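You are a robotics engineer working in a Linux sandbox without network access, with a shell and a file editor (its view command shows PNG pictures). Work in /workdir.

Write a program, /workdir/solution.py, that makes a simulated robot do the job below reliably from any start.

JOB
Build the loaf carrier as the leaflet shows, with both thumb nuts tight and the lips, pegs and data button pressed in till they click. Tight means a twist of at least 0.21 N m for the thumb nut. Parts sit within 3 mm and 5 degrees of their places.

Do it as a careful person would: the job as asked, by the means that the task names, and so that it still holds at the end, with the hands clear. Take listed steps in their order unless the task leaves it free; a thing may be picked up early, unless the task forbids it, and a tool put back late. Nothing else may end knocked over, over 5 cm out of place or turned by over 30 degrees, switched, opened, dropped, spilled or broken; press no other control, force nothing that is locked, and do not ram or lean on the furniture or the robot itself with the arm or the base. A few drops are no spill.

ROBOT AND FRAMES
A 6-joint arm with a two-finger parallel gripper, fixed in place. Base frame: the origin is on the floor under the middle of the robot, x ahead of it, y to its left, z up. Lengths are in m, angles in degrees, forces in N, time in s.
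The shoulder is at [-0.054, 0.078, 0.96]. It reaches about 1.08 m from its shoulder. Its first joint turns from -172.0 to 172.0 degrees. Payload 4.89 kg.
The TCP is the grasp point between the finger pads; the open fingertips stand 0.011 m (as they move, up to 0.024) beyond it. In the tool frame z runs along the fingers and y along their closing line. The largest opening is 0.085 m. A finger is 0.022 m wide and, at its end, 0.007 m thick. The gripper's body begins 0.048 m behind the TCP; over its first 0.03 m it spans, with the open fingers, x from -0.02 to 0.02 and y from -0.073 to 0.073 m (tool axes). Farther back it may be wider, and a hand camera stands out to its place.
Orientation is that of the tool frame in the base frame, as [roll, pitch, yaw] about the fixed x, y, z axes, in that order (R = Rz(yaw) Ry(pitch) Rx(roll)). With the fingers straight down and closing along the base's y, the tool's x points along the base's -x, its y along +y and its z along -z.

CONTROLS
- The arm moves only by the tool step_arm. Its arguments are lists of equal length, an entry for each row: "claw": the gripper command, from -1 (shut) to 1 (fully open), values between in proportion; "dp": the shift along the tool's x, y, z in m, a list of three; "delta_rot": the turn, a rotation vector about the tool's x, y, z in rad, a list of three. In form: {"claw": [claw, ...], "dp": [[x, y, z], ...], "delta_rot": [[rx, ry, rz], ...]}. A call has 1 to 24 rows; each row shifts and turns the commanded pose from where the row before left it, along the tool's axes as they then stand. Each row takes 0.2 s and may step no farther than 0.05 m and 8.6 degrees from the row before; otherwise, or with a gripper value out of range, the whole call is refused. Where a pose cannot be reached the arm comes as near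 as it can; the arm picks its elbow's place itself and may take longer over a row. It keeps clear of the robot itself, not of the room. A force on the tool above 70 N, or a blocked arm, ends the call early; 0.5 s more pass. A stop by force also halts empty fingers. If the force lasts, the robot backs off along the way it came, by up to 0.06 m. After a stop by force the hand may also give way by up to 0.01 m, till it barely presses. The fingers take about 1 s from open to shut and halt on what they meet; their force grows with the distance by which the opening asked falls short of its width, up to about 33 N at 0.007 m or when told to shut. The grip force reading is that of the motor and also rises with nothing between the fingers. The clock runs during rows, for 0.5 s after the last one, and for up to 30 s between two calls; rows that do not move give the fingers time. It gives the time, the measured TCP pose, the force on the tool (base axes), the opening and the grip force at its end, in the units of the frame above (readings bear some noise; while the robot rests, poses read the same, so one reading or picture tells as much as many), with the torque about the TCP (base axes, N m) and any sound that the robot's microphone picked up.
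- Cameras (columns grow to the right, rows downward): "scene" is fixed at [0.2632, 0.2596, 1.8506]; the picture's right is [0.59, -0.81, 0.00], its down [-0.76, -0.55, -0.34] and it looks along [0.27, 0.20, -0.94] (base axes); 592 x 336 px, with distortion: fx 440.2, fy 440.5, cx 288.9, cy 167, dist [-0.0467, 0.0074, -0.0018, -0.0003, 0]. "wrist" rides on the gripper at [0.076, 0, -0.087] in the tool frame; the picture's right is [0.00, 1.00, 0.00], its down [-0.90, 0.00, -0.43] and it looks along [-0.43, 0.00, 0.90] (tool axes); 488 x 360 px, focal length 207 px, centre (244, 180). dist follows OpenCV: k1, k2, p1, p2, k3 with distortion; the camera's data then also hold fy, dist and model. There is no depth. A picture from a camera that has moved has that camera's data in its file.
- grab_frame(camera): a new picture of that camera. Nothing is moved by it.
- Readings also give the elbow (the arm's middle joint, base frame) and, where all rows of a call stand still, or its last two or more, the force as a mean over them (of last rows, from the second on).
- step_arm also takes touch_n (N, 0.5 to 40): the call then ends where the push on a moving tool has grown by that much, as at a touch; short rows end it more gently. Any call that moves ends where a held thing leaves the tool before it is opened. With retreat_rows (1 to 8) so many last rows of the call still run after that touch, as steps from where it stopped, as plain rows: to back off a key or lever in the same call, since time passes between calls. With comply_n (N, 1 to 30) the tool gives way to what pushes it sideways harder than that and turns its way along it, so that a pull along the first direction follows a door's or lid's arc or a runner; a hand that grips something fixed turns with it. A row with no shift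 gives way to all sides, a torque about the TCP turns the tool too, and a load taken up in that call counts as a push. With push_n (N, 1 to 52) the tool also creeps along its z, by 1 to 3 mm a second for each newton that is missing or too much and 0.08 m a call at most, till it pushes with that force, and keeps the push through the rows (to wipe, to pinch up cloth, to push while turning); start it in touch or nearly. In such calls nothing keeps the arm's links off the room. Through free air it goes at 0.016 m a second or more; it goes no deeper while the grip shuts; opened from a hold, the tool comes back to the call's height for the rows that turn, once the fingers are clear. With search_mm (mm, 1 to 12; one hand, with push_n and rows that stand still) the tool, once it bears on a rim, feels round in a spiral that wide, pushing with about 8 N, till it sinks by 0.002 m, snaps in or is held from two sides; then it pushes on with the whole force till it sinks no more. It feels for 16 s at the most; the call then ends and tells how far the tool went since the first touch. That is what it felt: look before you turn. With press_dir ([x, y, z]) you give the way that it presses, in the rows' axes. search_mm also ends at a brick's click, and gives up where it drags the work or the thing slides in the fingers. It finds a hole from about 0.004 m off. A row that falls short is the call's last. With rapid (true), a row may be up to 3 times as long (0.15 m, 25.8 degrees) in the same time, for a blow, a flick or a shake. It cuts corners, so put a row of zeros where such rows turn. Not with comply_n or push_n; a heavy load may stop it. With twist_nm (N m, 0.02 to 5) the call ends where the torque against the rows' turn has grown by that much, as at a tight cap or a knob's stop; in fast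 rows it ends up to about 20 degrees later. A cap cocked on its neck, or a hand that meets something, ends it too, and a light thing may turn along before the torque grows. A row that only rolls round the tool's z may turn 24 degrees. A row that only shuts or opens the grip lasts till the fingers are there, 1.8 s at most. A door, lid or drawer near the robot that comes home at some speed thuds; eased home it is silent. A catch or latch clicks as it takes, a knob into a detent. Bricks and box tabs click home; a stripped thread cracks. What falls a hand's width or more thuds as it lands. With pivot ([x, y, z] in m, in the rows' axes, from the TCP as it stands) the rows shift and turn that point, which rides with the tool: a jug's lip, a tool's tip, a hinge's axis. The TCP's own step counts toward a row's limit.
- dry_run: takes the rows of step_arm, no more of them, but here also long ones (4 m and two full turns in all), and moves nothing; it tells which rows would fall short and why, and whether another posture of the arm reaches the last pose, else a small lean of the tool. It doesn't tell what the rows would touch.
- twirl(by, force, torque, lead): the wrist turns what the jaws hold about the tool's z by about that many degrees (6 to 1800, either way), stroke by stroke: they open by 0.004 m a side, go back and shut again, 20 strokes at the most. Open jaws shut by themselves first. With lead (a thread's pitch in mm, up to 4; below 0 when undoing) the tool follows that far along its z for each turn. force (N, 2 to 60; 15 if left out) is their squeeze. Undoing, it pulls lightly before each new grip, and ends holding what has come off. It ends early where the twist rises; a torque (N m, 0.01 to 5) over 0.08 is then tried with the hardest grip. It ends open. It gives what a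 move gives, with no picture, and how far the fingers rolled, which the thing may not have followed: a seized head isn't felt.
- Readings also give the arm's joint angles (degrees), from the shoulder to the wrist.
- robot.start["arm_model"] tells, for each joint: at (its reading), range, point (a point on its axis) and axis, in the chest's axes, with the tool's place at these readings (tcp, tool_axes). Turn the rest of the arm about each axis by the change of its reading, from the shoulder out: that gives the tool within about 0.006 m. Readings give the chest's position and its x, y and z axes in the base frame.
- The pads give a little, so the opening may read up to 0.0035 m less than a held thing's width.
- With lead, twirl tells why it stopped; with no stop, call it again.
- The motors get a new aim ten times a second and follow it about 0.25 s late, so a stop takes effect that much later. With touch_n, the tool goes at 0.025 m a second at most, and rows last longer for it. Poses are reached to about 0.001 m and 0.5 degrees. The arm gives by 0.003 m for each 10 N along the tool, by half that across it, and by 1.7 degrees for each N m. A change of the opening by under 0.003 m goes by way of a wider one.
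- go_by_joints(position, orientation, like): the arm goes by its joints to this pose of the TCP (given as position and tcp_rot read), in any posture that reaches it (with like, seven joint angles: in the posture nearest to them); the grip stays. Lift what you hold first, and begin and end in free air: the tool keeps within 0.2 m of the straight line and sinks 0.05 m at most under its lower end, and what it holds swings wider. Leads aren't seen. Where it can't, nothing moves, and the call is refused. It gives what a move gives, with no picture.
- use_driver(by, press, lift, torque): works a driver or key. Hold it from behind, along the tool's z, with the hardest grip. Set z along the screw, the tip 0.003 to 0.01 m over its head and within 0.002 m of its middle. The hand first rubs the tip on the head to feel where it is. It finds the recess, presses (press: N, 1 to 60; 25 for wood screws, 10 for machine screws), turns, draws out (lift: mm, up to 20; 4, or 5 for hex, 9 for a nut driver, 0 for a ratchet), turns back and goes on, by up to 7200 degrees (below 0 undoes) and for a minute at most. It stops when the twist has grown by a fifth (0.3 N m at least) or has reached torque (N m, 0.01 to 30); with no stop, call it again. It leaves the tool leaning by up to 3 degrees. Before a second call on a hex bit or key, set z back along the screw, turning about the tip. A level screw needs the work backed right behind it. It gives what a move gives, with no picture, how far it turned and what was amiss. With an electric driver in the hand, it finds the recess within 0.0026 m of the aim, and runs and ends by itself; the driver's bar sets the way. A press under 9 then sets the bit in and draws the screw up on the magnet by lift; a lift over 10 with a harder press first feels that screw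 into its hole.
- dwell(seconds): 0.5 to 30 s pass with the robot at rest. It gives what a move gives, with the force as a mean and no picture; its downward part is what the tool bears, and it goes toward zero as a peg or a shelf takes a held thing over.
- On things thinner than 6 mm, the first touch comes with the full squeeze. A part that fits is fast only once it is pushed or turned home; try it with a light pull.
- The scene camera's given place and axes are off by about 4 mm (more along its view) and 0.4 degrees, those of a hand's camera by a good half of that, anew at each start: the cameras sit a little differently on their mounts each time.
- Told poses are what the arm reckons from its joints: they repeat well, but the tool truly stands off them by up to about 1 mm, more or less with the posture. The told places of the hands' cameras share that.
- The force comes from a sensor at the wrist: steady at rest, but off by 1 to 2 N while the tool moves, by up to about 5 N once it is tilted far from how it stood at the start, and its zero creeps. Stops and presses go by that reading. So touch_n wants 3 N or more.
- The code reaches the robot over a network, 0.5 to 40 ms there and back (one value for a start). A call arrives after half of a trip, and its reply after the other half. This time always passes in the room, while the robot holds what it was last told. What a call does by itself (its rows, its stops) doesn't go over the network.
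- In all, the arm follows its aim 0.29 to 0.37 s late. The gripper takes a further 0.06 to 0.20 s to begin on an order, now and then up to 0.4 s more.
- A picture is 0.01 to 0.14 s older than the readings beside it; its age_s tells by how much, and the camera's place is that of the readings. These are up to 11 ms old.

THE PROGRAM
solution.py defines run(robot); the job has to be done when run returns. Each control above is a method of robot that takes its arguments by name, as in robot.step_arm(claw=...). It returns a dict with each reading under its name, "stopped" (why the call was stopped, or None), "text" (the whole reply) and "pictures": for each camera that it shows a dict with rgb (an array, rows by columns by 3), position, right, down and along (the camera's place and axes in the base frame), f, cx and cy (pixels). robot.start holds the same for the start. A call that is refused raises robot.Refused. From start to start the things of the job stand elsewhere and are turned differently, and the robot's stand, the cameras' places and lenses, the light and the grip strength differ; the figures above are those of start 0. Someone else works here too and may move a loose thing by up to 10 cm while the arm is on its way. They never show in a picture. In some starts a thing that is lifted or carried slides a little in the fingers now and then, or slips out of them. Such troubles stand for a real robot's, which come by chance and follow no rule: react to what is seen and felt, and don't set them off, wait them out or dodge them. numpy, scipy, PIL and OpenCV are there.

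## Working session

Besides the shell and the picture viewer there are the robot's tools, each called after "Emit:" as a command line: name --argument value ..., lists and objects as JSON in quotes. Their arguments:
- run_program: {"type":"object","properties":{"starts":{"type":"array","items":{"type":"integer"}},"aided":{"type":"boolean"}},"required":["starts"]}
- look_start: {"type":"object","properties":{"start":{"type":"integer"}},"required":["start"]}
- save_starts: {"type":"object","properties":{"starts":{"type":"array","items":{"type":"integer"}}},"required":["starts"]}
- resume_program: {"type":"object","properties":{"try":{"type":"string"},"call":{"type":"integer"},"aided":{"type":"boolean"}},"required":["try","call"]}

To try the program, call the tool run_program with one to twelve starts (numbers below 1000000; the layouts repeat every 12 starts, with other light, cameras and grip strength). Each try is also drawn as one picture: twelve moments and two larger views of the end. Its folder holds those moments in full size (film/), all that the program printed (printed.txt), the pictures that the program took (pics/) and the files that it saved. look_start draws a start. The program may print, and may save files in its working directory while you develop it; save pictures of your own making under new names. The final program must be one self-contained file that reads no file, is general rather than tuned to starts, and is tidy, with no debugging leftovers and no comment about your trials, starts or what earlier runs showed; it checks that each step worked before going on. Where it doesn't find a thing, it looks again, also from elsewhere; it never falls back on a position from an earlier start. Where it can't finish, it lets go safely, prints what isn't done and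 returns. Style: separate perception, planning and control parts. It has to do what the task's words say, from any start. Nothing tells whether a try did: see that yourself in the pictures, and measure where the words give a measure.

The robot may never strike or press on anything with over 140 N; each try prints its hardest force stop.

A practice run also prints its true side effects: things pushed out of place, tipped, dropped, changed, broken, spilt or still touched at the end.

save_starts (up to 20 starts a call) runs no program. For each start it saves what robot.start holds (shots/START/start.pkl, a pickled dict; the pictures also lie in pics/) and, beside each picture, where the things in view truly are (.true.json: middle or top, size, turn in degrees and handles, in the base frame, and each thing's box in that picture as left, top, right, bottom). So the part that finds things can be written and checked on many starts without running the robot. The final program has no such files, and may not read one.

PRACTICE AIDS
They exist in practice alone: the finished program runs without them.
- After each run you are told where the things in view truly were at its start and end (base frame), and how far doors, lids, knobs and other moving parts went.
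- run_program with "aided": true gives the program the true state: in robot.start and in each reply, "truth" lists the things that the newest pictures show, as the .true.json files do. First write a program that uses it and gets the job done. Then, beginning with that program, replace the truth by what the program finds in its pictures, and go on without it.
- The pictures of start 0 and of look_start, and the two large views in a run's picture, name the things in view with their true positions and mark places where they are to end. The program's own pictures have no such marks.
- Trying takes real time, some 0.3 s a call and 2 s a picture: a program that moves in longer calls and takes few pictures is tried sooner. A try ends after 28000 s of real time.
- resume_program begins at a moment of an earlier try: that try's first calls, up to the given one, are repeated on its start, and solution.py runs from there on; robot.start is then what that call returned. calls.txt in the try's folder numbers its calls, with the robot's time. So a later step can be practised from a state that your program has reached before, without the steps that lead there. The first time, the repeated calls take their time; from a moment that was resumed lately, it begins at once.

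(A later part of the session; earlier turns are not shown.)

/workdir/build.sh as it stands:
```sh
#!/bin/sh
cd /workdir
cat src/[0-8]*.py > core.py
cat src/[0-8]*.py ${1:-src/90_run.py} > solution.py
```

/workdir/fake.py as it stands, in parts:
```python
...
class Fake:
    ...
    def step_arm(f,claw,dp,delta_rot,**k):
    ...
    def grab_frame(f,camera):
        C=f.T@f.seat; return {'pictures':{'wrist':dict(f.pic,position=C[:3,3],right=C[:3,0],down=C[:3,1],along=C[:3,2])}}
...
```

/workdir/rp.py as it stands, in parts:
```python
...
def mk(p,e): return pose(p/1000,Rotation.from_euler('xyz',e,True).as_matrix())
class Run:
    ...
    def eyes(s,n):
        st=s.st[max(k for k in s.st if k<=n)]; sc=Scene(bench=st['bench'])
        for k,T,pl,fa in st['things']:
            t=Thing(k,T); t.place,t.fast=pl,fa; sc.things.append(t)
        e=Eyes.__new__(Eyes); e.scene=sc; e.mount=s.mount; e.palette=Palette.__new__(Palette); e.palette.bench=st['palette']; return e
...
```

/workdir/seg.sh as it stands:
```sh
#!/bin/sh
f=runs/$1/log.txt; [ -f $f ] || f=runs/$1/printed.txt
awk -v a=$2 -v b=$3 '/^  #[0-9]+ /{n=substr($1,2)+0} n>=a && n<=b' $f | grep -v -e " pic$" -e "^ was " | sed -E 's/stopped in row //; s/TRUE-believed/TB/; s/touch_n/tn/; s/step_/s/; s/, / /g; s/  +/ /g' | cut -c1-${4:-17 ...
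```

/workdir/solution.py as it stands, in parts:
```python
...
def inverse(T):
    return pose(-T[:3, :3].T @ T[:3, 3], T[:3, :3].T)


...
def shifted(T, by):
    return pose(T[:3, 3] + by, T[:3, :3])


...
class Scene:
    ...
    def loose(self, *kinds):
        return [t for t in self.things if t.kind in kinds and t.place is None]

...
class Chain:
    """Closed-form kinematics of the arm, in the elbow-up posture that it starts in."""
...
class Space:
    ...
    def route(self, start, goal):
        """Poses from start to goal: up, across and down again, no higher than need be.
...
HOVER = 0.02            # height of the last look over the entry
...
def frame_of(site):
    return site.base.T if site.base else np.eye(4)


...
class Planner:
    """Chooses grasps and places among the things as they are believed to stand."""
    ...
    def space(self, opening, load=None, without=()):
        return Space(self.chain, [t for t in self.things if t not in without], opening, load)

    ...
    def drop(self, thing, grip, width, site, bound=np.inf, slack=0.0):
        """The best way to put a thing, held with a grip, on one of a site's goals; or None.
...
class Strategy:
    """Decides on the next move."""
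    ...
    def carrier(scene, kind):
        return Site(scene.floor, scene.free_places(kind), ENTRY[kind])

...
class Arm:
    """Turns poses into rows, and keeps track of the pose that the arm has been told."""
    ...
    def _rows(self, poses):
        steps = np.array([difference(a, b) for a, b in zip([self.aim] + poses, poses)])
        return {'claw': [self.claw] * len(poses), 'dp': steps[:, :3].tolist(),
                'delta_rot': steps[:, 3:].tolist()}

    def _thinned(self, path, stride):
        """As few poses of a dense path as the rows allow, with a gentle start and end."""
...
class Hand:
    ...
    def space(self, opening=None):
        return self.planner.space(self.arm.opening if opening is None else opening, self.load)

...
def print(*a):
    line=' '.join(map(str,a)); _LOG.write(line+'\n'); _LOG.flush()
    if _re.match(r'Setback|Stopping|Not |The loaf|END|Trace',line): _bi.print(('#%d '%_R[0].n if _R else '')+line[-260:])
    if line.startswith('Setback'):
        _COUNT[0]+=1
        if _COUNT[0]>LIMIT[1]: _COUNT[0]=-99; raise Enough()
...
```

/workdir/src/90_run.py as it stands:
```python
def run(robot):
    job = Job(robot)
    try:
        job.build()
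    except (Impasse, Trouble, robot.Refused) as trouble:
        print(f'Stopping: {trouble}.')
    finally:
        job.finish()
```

```bash
cd /workdir; cat > t34.py <<'E'
from rp import *
R=Run('023_start17'); e=R.eyes(114); sc=e.scene
start=pickle.load(open('shots/5/start.pkl','rb')) if os.path.exists('shots/5/start.pkl') else pickle.load(open(glob.glob('shots/*/start.pkl')[0],'rb'))
ch=Chain(start); pl=Planner(ch,sc.things); st=Strategy(pl,sc)
d=sc.loose('divider')[0]; d.grip=mk(np.array([-16.9,0,67.]),[180,15,180])
tool=mk(np.array([488.7,809.2,841.3]),[180,-14.7,0.1]); d.T=tool@d.grip
site=st.carrier(sc,'divider'); dr=pl.drop(d,d.grip,0.01,site,slack=0.002)
goal=shifted(frame_of(site)@dr.goal@dr.spin@inverse(d.grip),(site.entry+HOVER)*Z)
path=pl.space(0.01,d).route(tool,goal)
a=Arm.__new__(Arm); a.aim=tool; a.claw=-1.0
rows=a._thinned(path,0.045)
for i,T in enumerate(rows): print(i+1,(T[:3,3]*1000).round(),Rotation.from_matrix(T[:3,:3]).as_euler('xyz',True).round(1))
open('x4.py','w').write('''ROWS=%r
def run(robot):
    r=robot.step_arm(**ROWS); print(r['text'])
    robot.dwell(seconds=0.5)
'''%a._rows(rows[:24]))
E
python3 t34.py; cp x4.py solution.py
```

```text
1 [489. 809. 848.] [180.  -14.7   0.1]
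2 [489. 809. 869.] [180.  -14.7   0.1]
3 [495. 795. 898.] [-178.7  -13.3   -8.4]
4 [502. 780. 899.] [-177.7  -11.9  -16.8]
5 [508. 768. 899.] [-177.2  -10.6  -23.8]
6 [513. 756. 900.] [-176.9   -9.4  -30.7]
7 [519. 744. 901.] [-176.7   -8.3  -37.7]
8 [525. 732. 901.] [-176.8   -7.2  -44.6]
9 [530. 719. 902.] [-177.1   -6.3  -51.6]
10 [536. 707. 902.] [-177.5   -5.5  -58.6]
11 [542. 695. 903.] [-178.    -4.8  -65.6]
12 [547. 683. 903.] [-178.7   -4.3  -72.6]
13 [553. 671. 904.] [-179.4   -4.   -79.6]
14 [559. 659. 905.] [179.9  -3.9 -86.6]
15 [564. 647. 905.] [179.2  -4.  -93.7]
16 [570. 634. 906.] [ 178.5   -4.3 -100.7]
17 [575. 622. 906.] [ 177.8   -4.8 -107.8]
18 [581. 610. 907.] [ 177.3   -5.4 -114.8]
19 [587. 598. 908.] [ 176.9   -6.2 -121.9]
20 [592. 586. 908.] [ 176.6   -7.2 -129. ]
21 [598. 574. 909.] [ 176.5   -8.3 -136.1]
22 [604. 562. 909.] [ 176.6   -9.4 -143.2]
23 [609. 550. 910.] [ 176.9  -10.6 -150.4]
24 [615. 537. 911.] [ 177.4  -11.9 -157.6]
25 [620. 525. 911.] [ 178.2  -13.1 -164.8]
26 [626. 513. 912.] [ 179.3  -14.3 -172.1]
27 [629. 506. 884.] [-180.   -15.  -176.5]
28 [629. 506. 870.] [-180.   -15.  -176.5]
29 [629. 506. 856.] [-180.   -15.  -176.5]
```

Emit:
resume_program --try "023_start17" --call 122 --aided true

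```text
start 17: the program ran to its end; ended at 232 s after 2 calls; force stops 0; side effects: wc divider0 on the floor; picture: runs/024_start17/film.png
truly, at the start (base frame, m): carrier floor middle [0.654, 0.462, 0.819], turned -91.0 degrees; end plate middle [0.66, 0.81, 0.802], turned -90.0 degrees; divider middle [0.49, 0.81, 0.787], turned -90.0 degrees; end plate middle [0.66, 0.73, 0.802], turned -90.0 degrees; divider middle [0.49, 0.73, 0.787], turned -90.0 degrees; fence rod middle [0.615, 0.138, 0.814], turned -90.0 degrees; fence rod middle [0.615, 0.08, 0.814], turned -90.0 degrees; fence rod middle [0.615, 0.022, 0.814], turned -90.0 degrees; fence rod middle [0.675, 0.138, 0.814], turned -90.0 degrees; fence rod middle [0.675, 0.08, 0.814], turned -90.0 degrees; fence rod middle [0.675, 0.022, 0.814], turned -90.0 degrees; top rail middle [0.455, 0.425, 0.756], turned -90.0 degrees; lip strip middle [0.522, 0.603, 0.748], turned -83.0 degrees; lip strip middle [0.546, 0.328, 0.748], turned -84.0 degrees; lip strip middle [0.838, 0.094, 0.748], turned -50.0 degrees; thumb nut middle [0.508, 0.072, 0.765], turned -172.0 degrees
truly, at the end (base frame, m): carrier floor middle [0.636, 0.443, 0.819], turned -87.0 degrees; end plate middle [0.66, 0.81, 0.802], turned -90.0 degrees; divider middle [0.055, 0.311, 0.005], turned 164.0 degrees; end plate middle [0.66, 0.73, 0.802], turned -90.0 degrees; divider middle [0.636, 0.379, 0.788], turned -86.0 degrees; fence rod middle [0.615, 0.138, 0.814], turned -90.0 degrees; fence rod middle [0.615, 0.08, 0.814], turned -90.0 degrees; fence rod middle [0.615, 0.022, 0.814], turned -90.0 degrees; fence rod middle [0.675, 0.138, 0.814], turned -90.0 degrees; fence rod middle [0.675, 0.08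, 0.814], turned -90.0 degrees; fence rod middle [0.675, 0.022, 0.814], turned -90.0 degrees; top rail middle [0.455, 0.425, 0.756], turned -90.0 degrees; lip strip middle [0.572, 0.567, 0.765], turned -86.0 degrees; lip strip middle [0.587, 0.312, 0.765], turned 94.0 degrees; thumb nut middle [0.508, 0.072, 0.765], turned -172.0 degrees; lifting peg middle [0.427, 0.069, 0.758], turned 140.0 degrees
t: 231.4
position: [0.5463, 0.6849, 0.9046]
tcp_rot: [-178.5, -4.4, -71.8]
force: [-0.1, -1.1, 0.0]
torque: [0.14, -0.04, 0.02]
width: 0.0
grip_force: 22.9
joint angles: [46.8, 54.9, 0.0, 43.5, 97.6, 94.6, -61.4]
elbow: [0.2931, 0.258, 1.2041]
joints allow a turn about the tool's z of: [230.0, -110.0]
chest position: [0.0002, -0.0004, 0.9597]
chest axes: [[1.0, -0.0004, -0.0002], [0.0004, 1.0, 0.0002], [0.0002, -0.0002, 1.0]]
heard: thud
stopped in row 14: the held thing left the tool; the commanded pose is now the measured one
```

```bash
cd /workdir; ls runs/024_start17/film
```

```text
00_0s.png
01_14s.png
02_46s.png
03_59s.png
04_90s.png
05_101s.png
06_122s.png
07_138s.png
08_162s.png
09_181s.png
10_220s.png
11_232s.png
```

View /workdir/runs/024_start17/film.png

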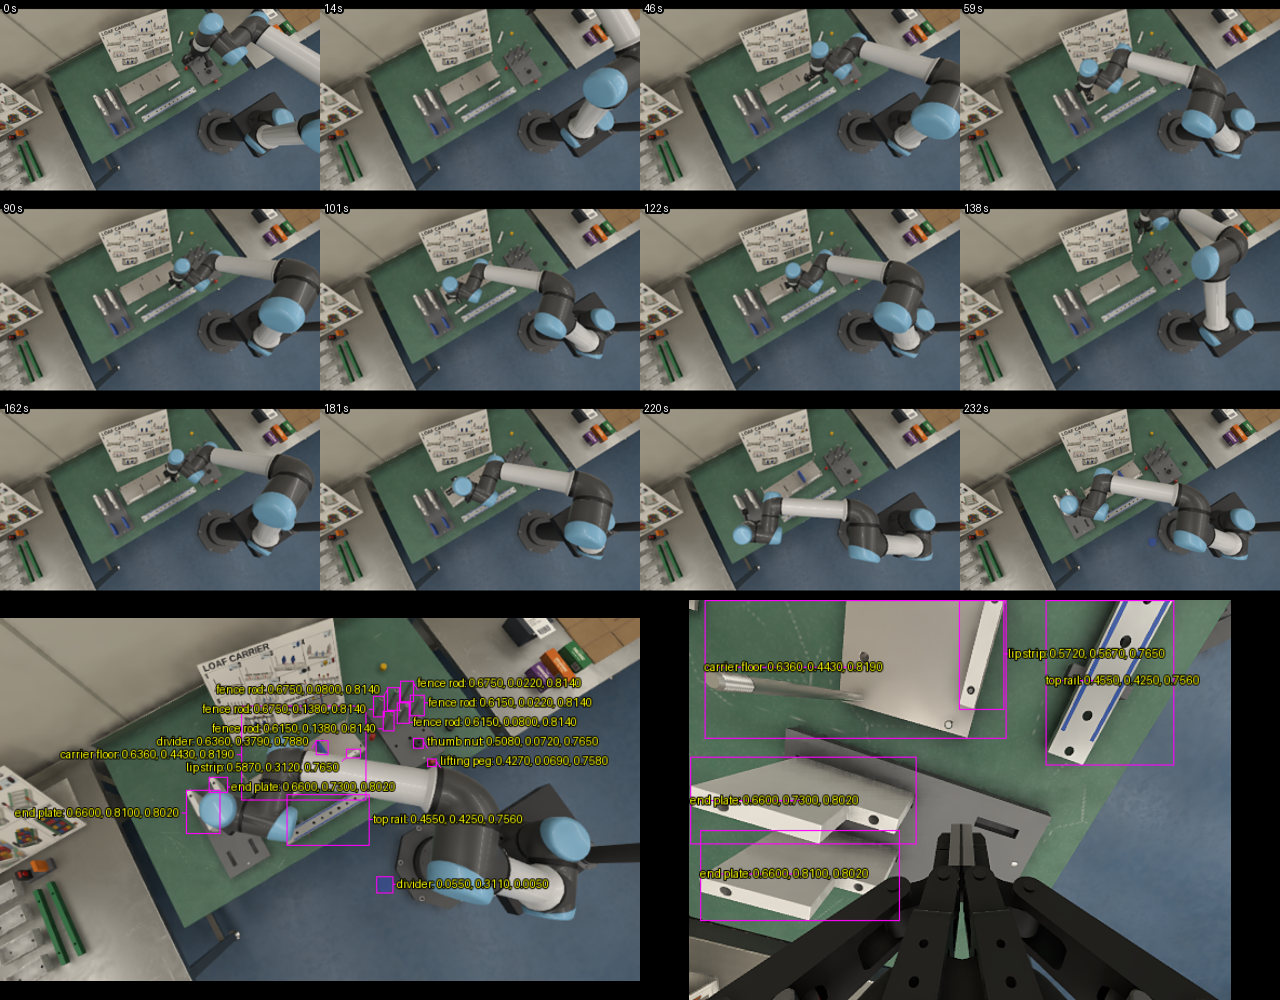

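```bash
cd /workdir; python3 - <<'E'
s=open('x4.py').read().split('\n')[0]
open('solution.py','w').write(s+'''
def show(robot,tag):
    for cam in ('wrist','scene'):
        r=robot.grab_frame(camera=cam)
        T=r['truth']; T=T['things'] if isinstance(T,dict) else T
        print(tag,cam,[(e.get('centre'),e.get('yaw'),e.get('tilt')) for e in T if 'divider' in e.get('name','') and e['centre'][1]>0.4 or e.get('centre',[0,0,1])[2]<0.7])
def run(robot):
    for a,b in ((0,3),(3,4),(4,5),(5,6),(6,7),(7,9),(9,12)):
        r=robot.step_arm(**{k:v[a:b] for k,v in ROWS.items()}); print(b,r['t'],r['position'],r['width'],r['grip_force'],r['force'],r.get('heard'),r['stopped'])
        show(robot,b)
''')
E
```

```text
(no output)
```

Emit:
resume_program --try "023_start17" --call 122 --aided true

```text
start 17: the program ran to its end; ended at 236 s after 21 calls; force stops 0; side effects: wc divider0 is still touched; picture: runs/025_start17/film.png
truly, at the start (base frame, m): carrier floor middle [0.654, 0.462, 0.819], turned -91.0 degrees; end plate middle [0.66, 0.81, 0.802], turned -90.0 degrees; divider middle [0.49, 0.81, 0.787], turned -90.0 degrees; end plate middle [0.66, 0.73, 0.802], turned -90.0 degrees; divider middle [0.49, 0.73, 0.787], turned -90.0 degrees; fence rod middle [0.615, 0.138, 0.814], turned -90.0 degrees; fence rod middle [0.615, 0.08, 0.814], turned -90.0 degrees; fence rod middle [0.615, 0.022, 0.814], turned -90.0 degrees; fence rod middle [0.675, 0.138, 0.814], turned -90.0 degrees; fence rod middle [0.675, 0.08, 0.814], turned -90.0 degrees; fence rod middle [0.675, 0.022, 0.814], turned -90.0 degrees; top rail middle [0.455, 0.425, 0.756], turned -90.0 degrees; lip strip middle [0.522, 0.603, 0.748], turned -83.0 degrees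; lip strip middle [0.546, 0.328, 0.748], turned -84.0 degrees; lip strip middle [0.838, 0.094, 0.748], turned -50.0 degrees; thumb nut middle [0.508, 0.072, 0.765], turned -172.0 degrees
truly, at the end (base frame, m): carrier floor middle [0.636, 0.443, 0.819], turned -87.0 degrees; end plate middle [0.66, 0.81, 0.802], turned -90.0 degrees; divider middle [0.546, 0.689, 0.868], turned -163.0 degrees; end plate middle [0.66, 0.73, 0.802], turned -90.0 degrees; divider middle [0.636, 0.379, 0.788], turned -86.0 degrees; fence rod middle [0.615, 0.138, 0.814], turned -90.0 degrees; fence rod middle [0.615, 0.08, 0.814], turned -90.0 degrees; fence rod middle [0.615, 0.022, 0.814], turned -90.0 degrees; fence rod middle [0.675, 0.138, 0.814], turned -90.0 degrees; fence rod middle [0.675, 0.08, 0.814], turned -90.0 degrees; fence rod middle [0.675, 0.022, 0.814], turned -90.0 degrees; top rail middle [0.455, 0.425, 0.756], turned -90.0 degrees; lip strip middle [0.572, 0.567, 0.765], turned -86.0 degrees; lip strip middle [0.587, 0.312, 0.765], turned 94.0 degrees; thumb nut middle [0.508, 0.072, 0.765], turned -172.0 degrees; lifting peg middle [0.427, 0.069, 0.758], turned 140.0 degrees
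3 229.4 [0.495, 0.7947, 0.8981] 0.01 29.3 [-0.5, -1.2, -1.2] None None
3 wrist [([0.495, 0.796, 0.862], -98.0, 2)]
3 scene [([0.495, 0.796, 0.862], -98.0, 2)]
4 230.6 [0.5021, 0.7801, 0.8985] 0.01 29.7 [0.0, -0.6, -0.7] None None
4 wrist [([0.502, 0.782, 0.863], -106.0, 4)]
4 scene [([0.502, 0.782, 0.863], -106.0, 4)]
5 231.6 [0.5075, 0.7685, 0.8993] 0.01 29.4 [-0.3, 0.0, -0.8] None None
5 wrist [([0.507, 0.771, 0.863], -113.0, 5)]
5 scene [([0.507, 0.771, 0.863], -113.0, 5)]
6 232.6 [0.5129, 0.7558, 0.9003] 0.01 29.8 [-0.1, -0.6, -0.6] None None
6 wrist [([0.512, 0.759, 0.864], -120.0, 6)]
6 scene [([0.512, 0.759, 0.864], -120.0, 6)]
7 233.5 [0.5187, 0.7437, 0.9015] 0.01 29.4 [0.1, -0.1, -1.2] None None
7 wrist [([0.518, 0.747, 0.865], -127.0, 7)]
7 scene [([0.518, 0.747, 0.865], -127.0, 7)]
9 234.7 [0.53, 0.7199, 0.9017] 0.01 29.9 [0.1, -0.1, -0.8] None None
9 wrist [([0.529, 0.725, 0.866], -141.0, 9)]
9 scene [([0.529, 0.725, 0.866], -141.0, 9)]
12 236.1 [0.5469, 0.6832, 0.9038] 0.01 29.9 [-0.3, 0.2, -0.8] None None
12 wrist [([0.546, 0.689, 0.868], -163.0, 11)]
12 scene [([0.546, 0.689, 0.868], -163.0, 11)]
```

```bash
cd /workdir; python3 - <<'E'
s=open('x4.py').read().split('\n')[0]
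open('solution.py','w').write(s+'''
def show(robot,tag):
    for cam in ('scene','wrist'):
        r=robot.grab_frame(camera=cam)
        T=r['truth']; T=T['things'] if isinstance(T,dict) else T
        print(tag,cam,[(e.get('centre'),e.get('yaw'),e.get('tilt')) for e in T if 'divider' in e.get('name','') and abs(e['centre'][1]-0.379)>0.003])
def run(robot):
    r=robot.step_arm(**{k:v[:6] for k,v in ROWS.items()}); print(r['t'],r['position'],r['width'],r['grip_force'],r['force'],r.get('heard'),r['stopped'])
    show(robot,0)
    for i in range(2):
        r=robot.dwell(seconds=0.5); print(r['t'],r['width'],r.get('heard')); show(robot,i+1)
''')
E
```

```text
(no output)
```

Emit:
resume_program --try "023_start17" --call 122 --aided true

```text
start 17: the program ran to its end; ended at 232 s after 9 calls; force stops 0; side effects: wc divider0 is still touched; picture: runs/026_start17/film.png
truly, at the start (base frame, m): carrier floor middle [0.654, 0.462, 0.819], turned -91.0 degrees; end plate middle [0.66, 0.81, 0.802], turned -90.0 degrees; divider middle [0.49, 0.81, 0.787], turned -90.0 degrees; end plate middle [0.66, 0.73, 0.802], turned -90.0 degrees; divider middle [0.49, 0.73, 0.787], turned -90.0 degrees; fence rod middle [0.615, 0.138, 0.814], turned -90.0 degrees; fence rod middle [0.615, 0.08, 0.814], turned -90.0 degrees; fence rod middle [0.615, 0.022, 0.814], turned -90.0 degrees; fence rod middle [0.675, 0.138, 0.814], turned -90.0 degrees; fence rod middle [0.675, 0.08, 0.814], turned -90.0 degrees; fence rod middle [0.675, 0.022, 0.814], turned -90.0 degrees; top rail middle [0.455, 0.425, 0.756], turned -90.0 degrees; lip strip middle [0.522, 0.603, 0.748], turned -83.0 degrees; lip strip middle [0.546, 0.328, 0.748], turned -84.0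 degrees; lip strip middle [0.838, 0.094, 0.748], turned -50.0 degrees; thumb nut middle [0.508, 0.072, 0.765], turned -172.0 degrees
truly, at the end (base frame, m): carrier floor middle [0.636, 0.443, 0.819], turned -87.0 degrees; end plate middle [0.66, 0.81, 0.802], turned -90.0 degrees; divider middle [0.512, 0.759, 0.864], turned -120.0 degrees; end plate middle [0.66, 0.73, 0.802], turned -90.0 degrees; divider middle [0.636, 0.379, 0.788], turned -86.0 degrees; fence rod middle [0.615, 0.138, 0.814], turned -90.0 degrees; fence rod middle [0.615, 0.08, 0.814], turned -90.0 degrees; fence rod middle [0.615, 0.022, 0.814], turned -90.0 degrees; fence rod middle [0.675, 0.138, 0.814], turned -90.0 degrees; fence rod middle [0.675, 0.08, 0.814], turned -90.0 degrees; fence rod middle [0.675, 0.022, 0.814], turned -90.0 degrees; top rail middle [0.455, 0.425, 0.756], turned -90.0 degrees; lip strip middle [0.579, 0.44, 0.765], turned -87.0 degrees; lip strip middle [0.572, 0.567, 0.765], turned -86.0 degrees; lip strip middle [0.587, 0.312, 0.765], turned 94.0 degrees; thumb nut middle [0.508, 0.072, 0.765], turned -172.0 degrees
230.0 [0.5129, 0.7559, 0.9004] 0.01 29.3 [-0.3, -0.4, -0.8] None None
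0 scene [([0.512, 0.759, 0.864], -120.0, 6)]
0 wrist [([0.512, 0.759, 0.864], -120.0, 6)]
231.1 0.01 None
1 scene [([0.512, 0.759, 0.864], -120.0, 6)]
1 wrist [([0.512, 0.759, 0.864], -120.0, 6)]
232.2 0.01 None
2 scene [([0.512, 0.759, 0.864], -120.0, 6)]
2 wrist [([0.512, 0.759, 0.864], -120.0, 6)]
```

```bash
cd /workdir; python3 - <<'E'
s=open('x4.py').read().split('\n')[0]
open('solution.py','w').write(s+'''
def show(robot,tag):
    for cam in ('scene','wrist'):
        r=robot.grab_frame(camera=cam)
        T=r['truth']; T=T['things'] if isinstance(T,dict) else T
        print(tag,cam,[(e.get('centre'),e.get('yaw'),e.get('tilt')) for e in T if 'divider' in e.get('name','') and abs(e['centre'][1]-0.379)>0.003])
def run(robot):
    ROWS['claw']=[2*0.006/0.085-1]*24
    r=robot.step_arm(**ROWS); print(r['t'],r['position'],r['width'],r['grip_force'],r['force'],r.get('heard'),r['stopped'])
    show(robot,0)
    r=robot.dwell(seconds=1); print(r['t'],r['width'],r.get('heard')); show(robot,1)
''')
E
```

```text
(no output)
```

Emit:
resume_program --try "023_start17" --call 122 --aided true

```text
start 17: the program ran to its end; ended at 235 s after 6 calls; force stops 0; side effects: wc divider0 is still touched; picture: runs/027_start17/film.png
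truly, at the start (base frame, m): carrier floor middle [0.654, 0.462, 0.819], turned -91.0 degrees; end plate middle [0.66, 0.81, 0.802], turned -90.0 degrees; divider middle [0.49, 0.81, 0.787], turned -90.0 degrees; end plate middle [0.66, 0.73, 0.802], turned -90.0 degrees; divider middle [0.49, 0.73, 0.787], turned -90.0 degrees; fence rod middle [0.615, 0.138, 0.814], turned -90.0 degrees; fence rod middle [0.615, 0.08, 0.814], turned -90.0 degrees; fence rod middle [0.615, 0.022, 0.814], turned -90.0 degrees; fence rod middle [0.675, 0.138, 0.814], turned -90.0 degrees; fence rod middle [0.675, 0.08, 0.814], turned -90.0 degrees; fence rod middle [0.675, 0.022, 0.814], turned -90.0 degrees; top rail middle [0.455, 0.425, 0.756], turned -90.0 degrees; lip strip middle [0.522, 0.603, 0.748], turned -83.0 degrees; lip strip middle [0.546, 0.328, 0.748], turned -84.0 degrees; lip strip middle [0.838, 0.094, 0.748], turned -50.0 degrees; thumb nut middle [0.508, 0.072, 0.765], turned -172.0 degrees
truly, at the end (base frame, m): carrier floor middle [0.636, 0.443, 0.819], turned -87.0 degrees; end plate middle [0.66, 0.81, 0.802], turned -90.0 degrees; divider middle [0.613, 0.539, 0.872], turned 112.0 degrees; end plate middle [0.66, 0.73, 0.802], turned -90.0 degrees; divider middle [0.636, 0.379, 0.788], turned -86.0 degrees; fence rod middle [0.615, 0.022, 0.814], turned -90.0 degrees; fence rod middle [0.675, 0.08, 0.814], turned -90.0 degrees; fence rod middle [0.675, 0.022, 0.814], turned -90.0 degrees; top rail middle [0.455, 0.425, 0.756], turned -90.0 degrees; lip strip middle [0.579, 0.44, 0.765], turned -87.0 degrees; lip strip middle [0.572, 0.567, 0.765], turned -86.0 degrees; lip strip middle [0.587, 0.312, 0.765], turned 94.0 degrees; lifting peg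 middle [0.427, 0.069, 0.758], turned 140.0 degrees; lifting peg middle [0.609, 0.193, 0.758], turned 8.0 degrees; data button middle [0.82, 0.008, 0.751], turned -42.0 degrees; leaflet middle [0.899, 0.396, 0.873], turned -99.0 degrees
233.7 [0.6139, 0.5368, 0.9116] 0.01 15.1 [-0.2, 0.6, -0.7] None None
0 scene [([0.613, 0.539, 0.872], 112.0, 3)]
0 wrist [([0.613, 0.539, 0.872], 112.0, 3)]
235.3 0.01 None
1 scene [([0.613, 0.539, 0.872], 112.0, 3)]
1 wrist [([0.613, 0.539, 0.872], 112.0, 3)]
```

```bash
cd /workdir; ./build.sh devrun.py; ./seg.sh 023_start12 34 62 200 | grep -v "^ #.* s[0-9]* \[" ; echo; ./seg.sh 023_start16 362 378 200| grep -v "^ #.* s[0-9]* \["; echo;  ./seg.sh 023_start19 320 354 220| grep -v "^ #.* s[0-9]* \["
```

```text
 track rail [454.6 424.9 752. ] [ 0. 0. -0.] m0.91 TB [ 0.4 0.1 -0. ] yaw -90.0 tilt 0
 track rest [455.1 424.9 752. ] [ 0. -0. -0.1] m0.09 TRUE none
 track rod [614.8 22. 756. ] [-0. 0. 0.1] m0.64 TB [0.2 0. 0. ] yaw -90.0 tilt 0
 track rod [614.8 80. 756. ] [-0. 0. 0.1] m0.63 TB [ 0.2 0. -0. ] yaw -90.0 tilt 0
 track rod [614.8 138.1 756. ] [-0. 0. 0.1] m0.67 TB [ 0.2 -0.1 0. ] yaw -90.0 tilt 0
 track rod [674.9 22. 756. ] [-0. 0. 0.1] m0.66 TB [0.1 0. 0. ] yaw -90.0 tilt 0
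 track rod [674.6 80. 756. ] [-0. 0. 0.1] m0.66 TB [ 0.4 -0. 0. ] yaw -90.0 tilt 0
 track rod [674.7 138.2 756. ] [-0. 0. 0.1] m0.65 TB [ 0.3 -0.2 0. ] yaw -90.0 tilt 0
 track divider [490. 729.9 755.8] [ 0. -0. -0.] m0.75 TB [-0. 0.1 -0.3] yaw -90.0 tilt 0
 track divider [489.5 810.2 755.9] [ 0. -0. 0.2] m0.75 TB [ 0.5 -0.2 -0.4] yaw -90.0 tilt 0
 track leaflet [811.2 327. 740. ] [0. 0. 0.4] m0.89 TRUE none
 mount [-0.8 0.8 -1.7 3. -2.3 3.9] (3.1s)
 height None lip [597.5 566.9 756.3] [ 0. -0. 0.7] m0.12 TB [-111.5 88.1 -16.3] yaw 2.0 tilt 0
 height None lip [599.1 439. 756.3] [ 0. -0. 0.7] m0.07 TB [ -79.1 -140. -16.3] yaw 75.0 tilt 0
 height None lip [600.7 311. 756.3] [ 0. -0. 0.7] m0.11 TB [-80.7 -12. -16.3] yaw 75.0 tilt 0
 height None button [539.7 80. 755.9] [-0. -0. 0.] m0.00 TRUE none
 height None peg [539.7 22. 755.9] [-0. -0. 0.] m0.00 TRUE none
 height None peg [539.6 138. 755.9] [-0. -0. 0.] m0.00 TRUE none
 found lip [519.6 298.4 740. ] [ 0. 0. -15.5] m0.85 | lip [485.8 655.1 740.1] [ 0. 0. -88.1] m0.82 | lip [398.9 694.3 740.2] [-0. 0. 3.3] m0.81 | nut [729.5 138.7 739.2] [ 0. -0. -0.1] m0.69 | nut [41
== t73 #35 CARRY lip [519.6 298.4 740. ] [ 0. 0. -15.5] m0.85 -> floor cost 0.6 lean 0 open 24
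 track lip [519.4 298.8 740. ] [ 0. -0. 164.5] m0.93 TB [0.6 0.2 0. ] yaw 75.0 tilt 0
 #39 t96 s7 tn=8 [519.8 299.3 767.1] [-179.8 0.1 -105.5] F[0.4 0.3 0.3] T[-0.05 0.05 0.01] w24.5 
Setback: the lip is not between the fingers.
== t100 #42 REVIEW [519. 299. 767.]
 track rail [454.9 425. 752.1] [-0. 0. -0.] m0.92 TB [ 0.1 0. -0.1] yaw -90.0 tilt 0
 reconsidered True rail [454.9 425. 752.1] [-0. 0. -0.] m0.92 TB [ 0.1 0. -0.1] yaw -90.0 tilt 0
 track lip [519.3 301.5 740. ] [ 0. -0. 166.2] m0.00 TB [ 44.7 -39.5 0. ] yaw 80.0 tilt 0
 reconsidered False lip [549.2 285.8 809. ] [-90. -0. 31.6] m0.04 TB [ 19. -30.6 -61. ] yaw 80.0 tilt 0
 height None lip [597.5 566.9 756.3] [ 0. -0. 0.7] m0.11 TB [-111.5 88.1 -16.3] yaw 2.0 tilt 0
 height None lip [599.1 439. 756.3] [ 0. -0. 0.7] m0.06 TB [ -35.1 -177. -16.3] yaw 80.0 tilt 0
 height None lip [600.7 311. 756.3] [ 0. -0. 0.7] m0.05 TB [-36.7 -49. -16.3] yaw 80.0 tilt 0
 found lip [564.2 261.6 739.9] [ -0. -0. -10.] m0.91 (1.7s)
== t115 #50 CARRY lip [564.2 261.6 739.9] [ -0. -0. -10.] m0.91 -> floor cost 2.9 lean 0 open 20
 track lip [564. 261.6 739.9] [ 0. -0. 170.] m0.93 TB [-0. 0.4 0.1] yaw 80.0 tilt 0
 #54 t123 s7 tn=8 [563.4 261. 767.1] [179.8 0.1 -99.9] F[0.0 0.1 0.7] T[-0.02 0.02 0.01] w20.4 
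 hand slid=False lip(hand) [-0.5 0. 27.3] [-179.9 0. 90. ] m0.90 TB [1.1 0.1 0.3] yaw 80.0 tilt 0
 hand slid=False lip(hand) [-0.5 0. 27.3] [-179.9 0. 90. ] m0.87 TB [ 0.8 -0.7 0.7] yaw 91.0 tilt 0
 floor 0.84 floor [655.8 440.1 756.3] [ 0. -0. 0.6] m0.00 TB [ 0.2 -0.1 0.2] yaw -89.0 tilt 0
 #60 t132 s4 tn=7 [596.5 566.8 798.6] [179.8 0.1 -89.2] F[-0.1 0.5 0.5] T[-0.07 0.0 0.01] w13.9 
 lined [ 0.2 -0.4 0.1] 0.18

 floor 0.76 floor [722.6 353.6 756.5] [ 0. -0. 6.9] m0.00 TB [ 0.4 -0.6 -0. ] yaw -83.0 tilt 0
 height 0.6 nut [791.8 164.5 880.5] [ 0. -0. 6.9] m0.69 TB [ 28.2 -227.5 -141. ] yaw 0.0 tilt 0
== t766 #363 CARRY nut [819.5 -62. 739.4] [ 0. -0. 0.5] m0.80 -> floor cost 1.4 lean 0 open 48
 track nut [821.2 -62.8 739.4] [ 0. -0. -14.5] m0.00 TB [ 83.8 -20.2 0.1] yaw 0.0 tilt 0
Setback: the nut does not look as expected.
== t769 #365 REVIEW [821. -63. 749.]
 track nut [818.4 -62.8 739.4] [ -0. -0. -14.5] m0.00 TB [ 94.6 -22.2 0.1] yaw 0.0 tilt 0
 reconsidered False nut [818.4 -62.8 739.4] [ -0. -0. -14.5] m0.00 TB [ 94.6 -22.2 0.1] yaw 0.0 tilt 0
 found nut [913.3 -84.9 738.9] [ 0. -0. -4.8] m0.81

== t553 #320 REVIEW [713. 121. 984.]
== t553 #320 LOCATE_FLOOR
 floor 0.75 floor [649. 374.2 756.7] [ 0. -0. 0.1] m0.00 TB [-0. 0.8 -0.2] yaw -90.0 tilt 0 (2.2s)
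 height None nut [694.8 570.2 880.7] [ 0. -0. 0.1] m0.00 TB [ 147.2 -512.2 -137.2] yaw -26.0 tilt 40
 height None nut [695.2 178.2 880.7] [ 0. -0. 0.1] m0.00 TB [ 146.8 -120.2 -137.2] yaw -26.0 tilt 40
 found nut [869.6 61.9 739.9] [ 0. 0. -0.] m0.72
 track nut [869.6 63. 739.9] [-0. 0. -0.] m0.66 TB [-27.6 -5. 3.6] yaw -26.0 tilt 40
 reconsidered True nut [869.6 63. 739.9] [-0. 0. -0.] m0.66 TB [-27.6 -5. 3.6] yaw -26.0 tilt 40
== t595 #342 CARRY nut [833.8 65.1 740. ] [-0. 0. -0.] m0.81 -> floor cost 0.0 lean 0 open 48
 track nut [833.8 62.6 740. ] [-0. 0. -0.] m0.09 TB [ 8.2 -4.6 3.5] yaw -26.0 tilt 40
Setback: the nut does not look as expected.
== t600 #344 REVIEW [834. 63. 749.]
 track nut [837.6 58.7 740. ] [-0. -0. -0.] m0.30 TB [ 4.4 -0.7 3.5] yaw -26.0 tilt 40
 reconsidered True nut [848.5 59.2 745.9] [ 0. 41.3 -164.4] m0.74 TB [-0.5 0.5 -0. ] yaw -26.0 tilt 40
 track nut [869.9 62.8 739.9] [-0. 0. -0.] m0.77 TB [-27.9 -4.8 3.6] yaw -26.0 tilt 40
 reconsidered True nut [869.9 62.8 739.9] [-0. 0. -0.] m0.77 TB [-27.9 -4.8 3.6] yaw -26.0 tilt 40
 found 
== t612 #352 CARRY nut [869.9 62.8 739.9] [-0. 0. -0.] m0.77 -> floor cost 0.0 lean 0 open 48
 track nut [870.4 63. 739.9] [-0. 0. -0.] m0.79 TB [-28.4 -5. 3.6] yaw -26.0 tilt 40
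```

```bash
cd /workdir; ./seg.sh 023_start22 455 502 200 | cut -c1-190
```

```text
 floor 0.71 floor [627.1 432.2 756.5] [ 0. -0. 4.3] m0.00 TB [-0.1 -1.1 -0. ] yaw -86.0 tilt 0
 height -1.2 peg [668.1 499.4 880.6] [ 0. -0. 4.3] m0.66 TRUE none
== t1100 #455 RAKE peg [629.2 -74.9 768.4] [ 180. 0. -180.] m0.68 by [22. 14. 0.] force 0
 #456 t1110 s24 [629.9 -56.6 936.5] [-178.8 8.8 46.9] F[0.0 -0.2 -0.2] T[0.01 0.01 0.02] w0.0 
 #457 t1112 s8 [606.5 -90. 792.3] [179.7 10.0 33.0] F[-0.5 0.8 -0.4] T[-0.12 -0.05 0.04] w0.0 
 #458 t1115 s12 tn=4 [607.1 -90.5 769.2] [-179.8 10.1 33.1] F[-0.5 0.3 0.1] T[-0.04 -0.06 0.04] w0.0 
 #459 t1116 s1 [607.1 -90.5 769.3] [-179.8 10.1 33.1] F[-0.5 0.2 -0.1] T[-0.03 -0.06 0.04] w0.0 
 #460 t1118 s9 tn=20 [628.4 -76.6 769.6] [-179.8 10.1 33.1] F[-0.2 0.5 -0.1] T[-0.08 -0.04 0.01] w0.0 
 #461 t1120 s8 [627.8 -76.4 798.8] [-179.8 10.1 33.1] F[-0.4 0.8 -0.4] T[-0.11 -0.03 0.02] w0.0 
Setback: the peg could not be taken where it lay.
== t1120 #461 REVIEW [629. -75. 758.]
 #462 t1124 s16 [ 670.6 -128.6 963.7] [-179.7 -6.0 127.5] F[0.4 0.1 0.3] T[-0.04 0.06 0.01] w85.1 
 #464 t1128 s12 [610.9 -73.4 864.3] [-179.9 41.8 172.6] F[-2.3 -0.8 -0.7] T[0.04 -0.32 0.09] w85.1 
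 #466 t1130 s9 [673.5 -62.1 865.5] [179.8 5.9 -162.8] F[-0.5 0.3 0.1] T[-0.06 -0.05 0.0] w85.1 
 #468 t1134 s13 [627.4 -56. 872.6] [179.7 19.0 -82.7] F[0.9 -0.6 0.2] T[0.05 0.14 0.06] w85.1 
 track peg [633.4 -71.5 768.4] [-180. -0. 174.] m0.02 TRUE none
 reconsidered True peg [641. -67. 749.8] [-32.6 90. 0. ] m0.68 TRUE none
 found 
== t1134 #469 CARRY peg [641. -67. 749.8] [-32.6 90. 0. ] m0.68 -> rod rack cost 7.8 lean 45 open 36
 #470 t1139 s17 [700. -30.6 797.6] [-179.9 -45.3 -147.7] F[-0.7 -0.3 -0.8] T[-0.02 0.03 0.01] w36.3 
 track peg [640.4 -66.3 749.8] [-179.8 90. -147.5] m0.68 TRUE none
 #472 t1140 s2 [693.2 -34.6 790.1] [-179.9 -45.3 -147.7] F[-0.6 0.2 -0.5] T[-0.02 0.01 0.04] w36.3 
 #473 t1142 s7 tn=8 [672.3 -46.9 766. ] [-179.9 -45.2 -147.7] F[-1.4 0.0 -1.1] T[-0.05 -0.03 0.07] w36.3 
 #474 t1143 s1 [672.3 -46.8 766. ] [-179.9 -45.3 -147.7] F[-1.0 0.0 -0.4] T[-0.03 -0.03 0.06] w19.6 
 #475 t1145 s6 [672.8 -47.7 783.5] [-179.9 -45.2 -147.7] F[-1.1 0.4 -1.0] T[-0.07 -0.03 0.06] w19.6 
 hand slid=False peg(hand) [14.9 -0. 38.4] [ 180. -44.7 -180. ] m0.69 TRUE none
 #477 t1150 s19 [477.1 146.8 820.9] [-179.8 44.6 150.1] F[-2.7 -0.8 -1.2] T[0.0 -0.36 0.18] w19.6 
 hand slid=False peg(hand) [14.8 -0. 38.5] [ 180. -44.7 -180. ] m0.60 TRUE none
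 #479 t1152 s4 tn=7 [477.3 146.7 806.3] [-179.8 44.6 150.1] F[-2.8 -0.7 -1.7] T[-0.04 -0.42 0.19] w19.6 
 #480 t1153 s2 [477.2 146.7 806.2] [-179.8 44.6 150.1] F[-2.7 -0.6 -1.4] T[-0.03 -0.4 0.17] w19.6 
 #481 t1154 s2 [477.2 146.7 806.2] [-179.8 44.6 150.1] F[-2.6 -0.8 -1.5] T[-0.02 -0.4 0.18] w19.6 
 lined [-0.8 0.2 -0.5] 0.21
 #482 t1156 s9 tn=7 [474.8 147.6 805.2] [-179.9 44.7 150.1] F[-7.9 2.2 7.9] T[-0.07 -0.33 0.08] w0.0 5: touch 
 #483 t1157 s2 [476.9 146.9 813.1] [-179.8 44.6 150.1] F[-2.6 -0.9 -0.9] T[0.01 -0.36 0.18] w0.0 2: the held thing left the tool; the commanded pose is now the measured one 
Setback: a part has slipped in the fingers.
 #484 t1158 s3 [476.8 146.9 812.9] [-179.8 44.6 150.1] F[-2.8 -0.9 -1.0] T[0.0 -0.38 0.18] w0.0 
== t1158 #484 REVIEW [475. 148. 805.]
 #485 t1162 s14 [491.6 83. 981.2] [179.8 -5.8 104.8] F[0.3 0.5 -0.4] T[-0.08 0.06 0.01] w85.1 
 #487 t1166 s12 [457.8 157.3 882. ] [-179.7 42.0 149.7] F[-2.8 -0.9 -1.5] T[-0.01 -0.43 0.19] w85.1 
 #489 t1168 s8 [519.2 143.2 882.9] [180.0 6.1 174.4] F[-0.3 0.3 -0.7] T[-0.06 -0.05 0.0] w85.1 
 #491 t1172 s14 [480.2 167.1 890.2] [-179.9 19.2 -105.3] F[0.2 -0.5 -0.3] T[0.05 0.03 0.03] w85.1 
 height None peg [490.9 22.6 755.9] [-0. -0. 0.1] m0.00 TRUE none
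 height -0.6 peg [490.8 138.6 755.9] [-0. -0. 0.1] m0.68 TRUE none
 found peg [490.8 138.6 755.9] [-0. -0. 0.1] m0.68
 #493 t1177 s21 [531.4 86.6 972. ] [179.9 -6.2 127.8] F[-0.1 0.2 -0.3] T[-0.04 0.0 0.02] w85.1 
 #495 t1180 s11 [494.1 138.7 874.6] [179.9 29.9 172.8] F[-1.3 -0.5 -0.8] T[0.03 -0.23 0.04] w85.1 
 #497 t1182 s8 [533.7 152.8 873.5] [179.8 6.2 -162.0] F[-0.1 0.1 -0.1] T[-0.05 -0.01 0.0] w85.1 
 #499 t1186 s14 [488.2 158.5 880.3] [179.9 19.0 -82.2] F[0.0 -0.1 0.3] T[-0.02 0.02 0.03] w85.1 
 track peg [491.3 137.4 755.9] [-0. -0. 0.1] m0.68 TRUE none
 reconsidered True peg [491.3 137.4 755.9] [-0. -0. 0.1] m0.68 TRUE none
== t1186 #500 CARRY peg [491.3 137.4 755.9] [-0. -0. 0.1] m0.68 -> floor cost 0.0 lean 0 open 36
 #501 t1191 s17 [491.2 137.8 827.6] [179.8 0.1 180.0] F[-0.2 0.4 -0.3] T[-0.08 -0.01 0.02] w35.7 
 track peg [491.5 137.6 755.9] [-0. -0. 0.1] m0.62 TRUE none
```

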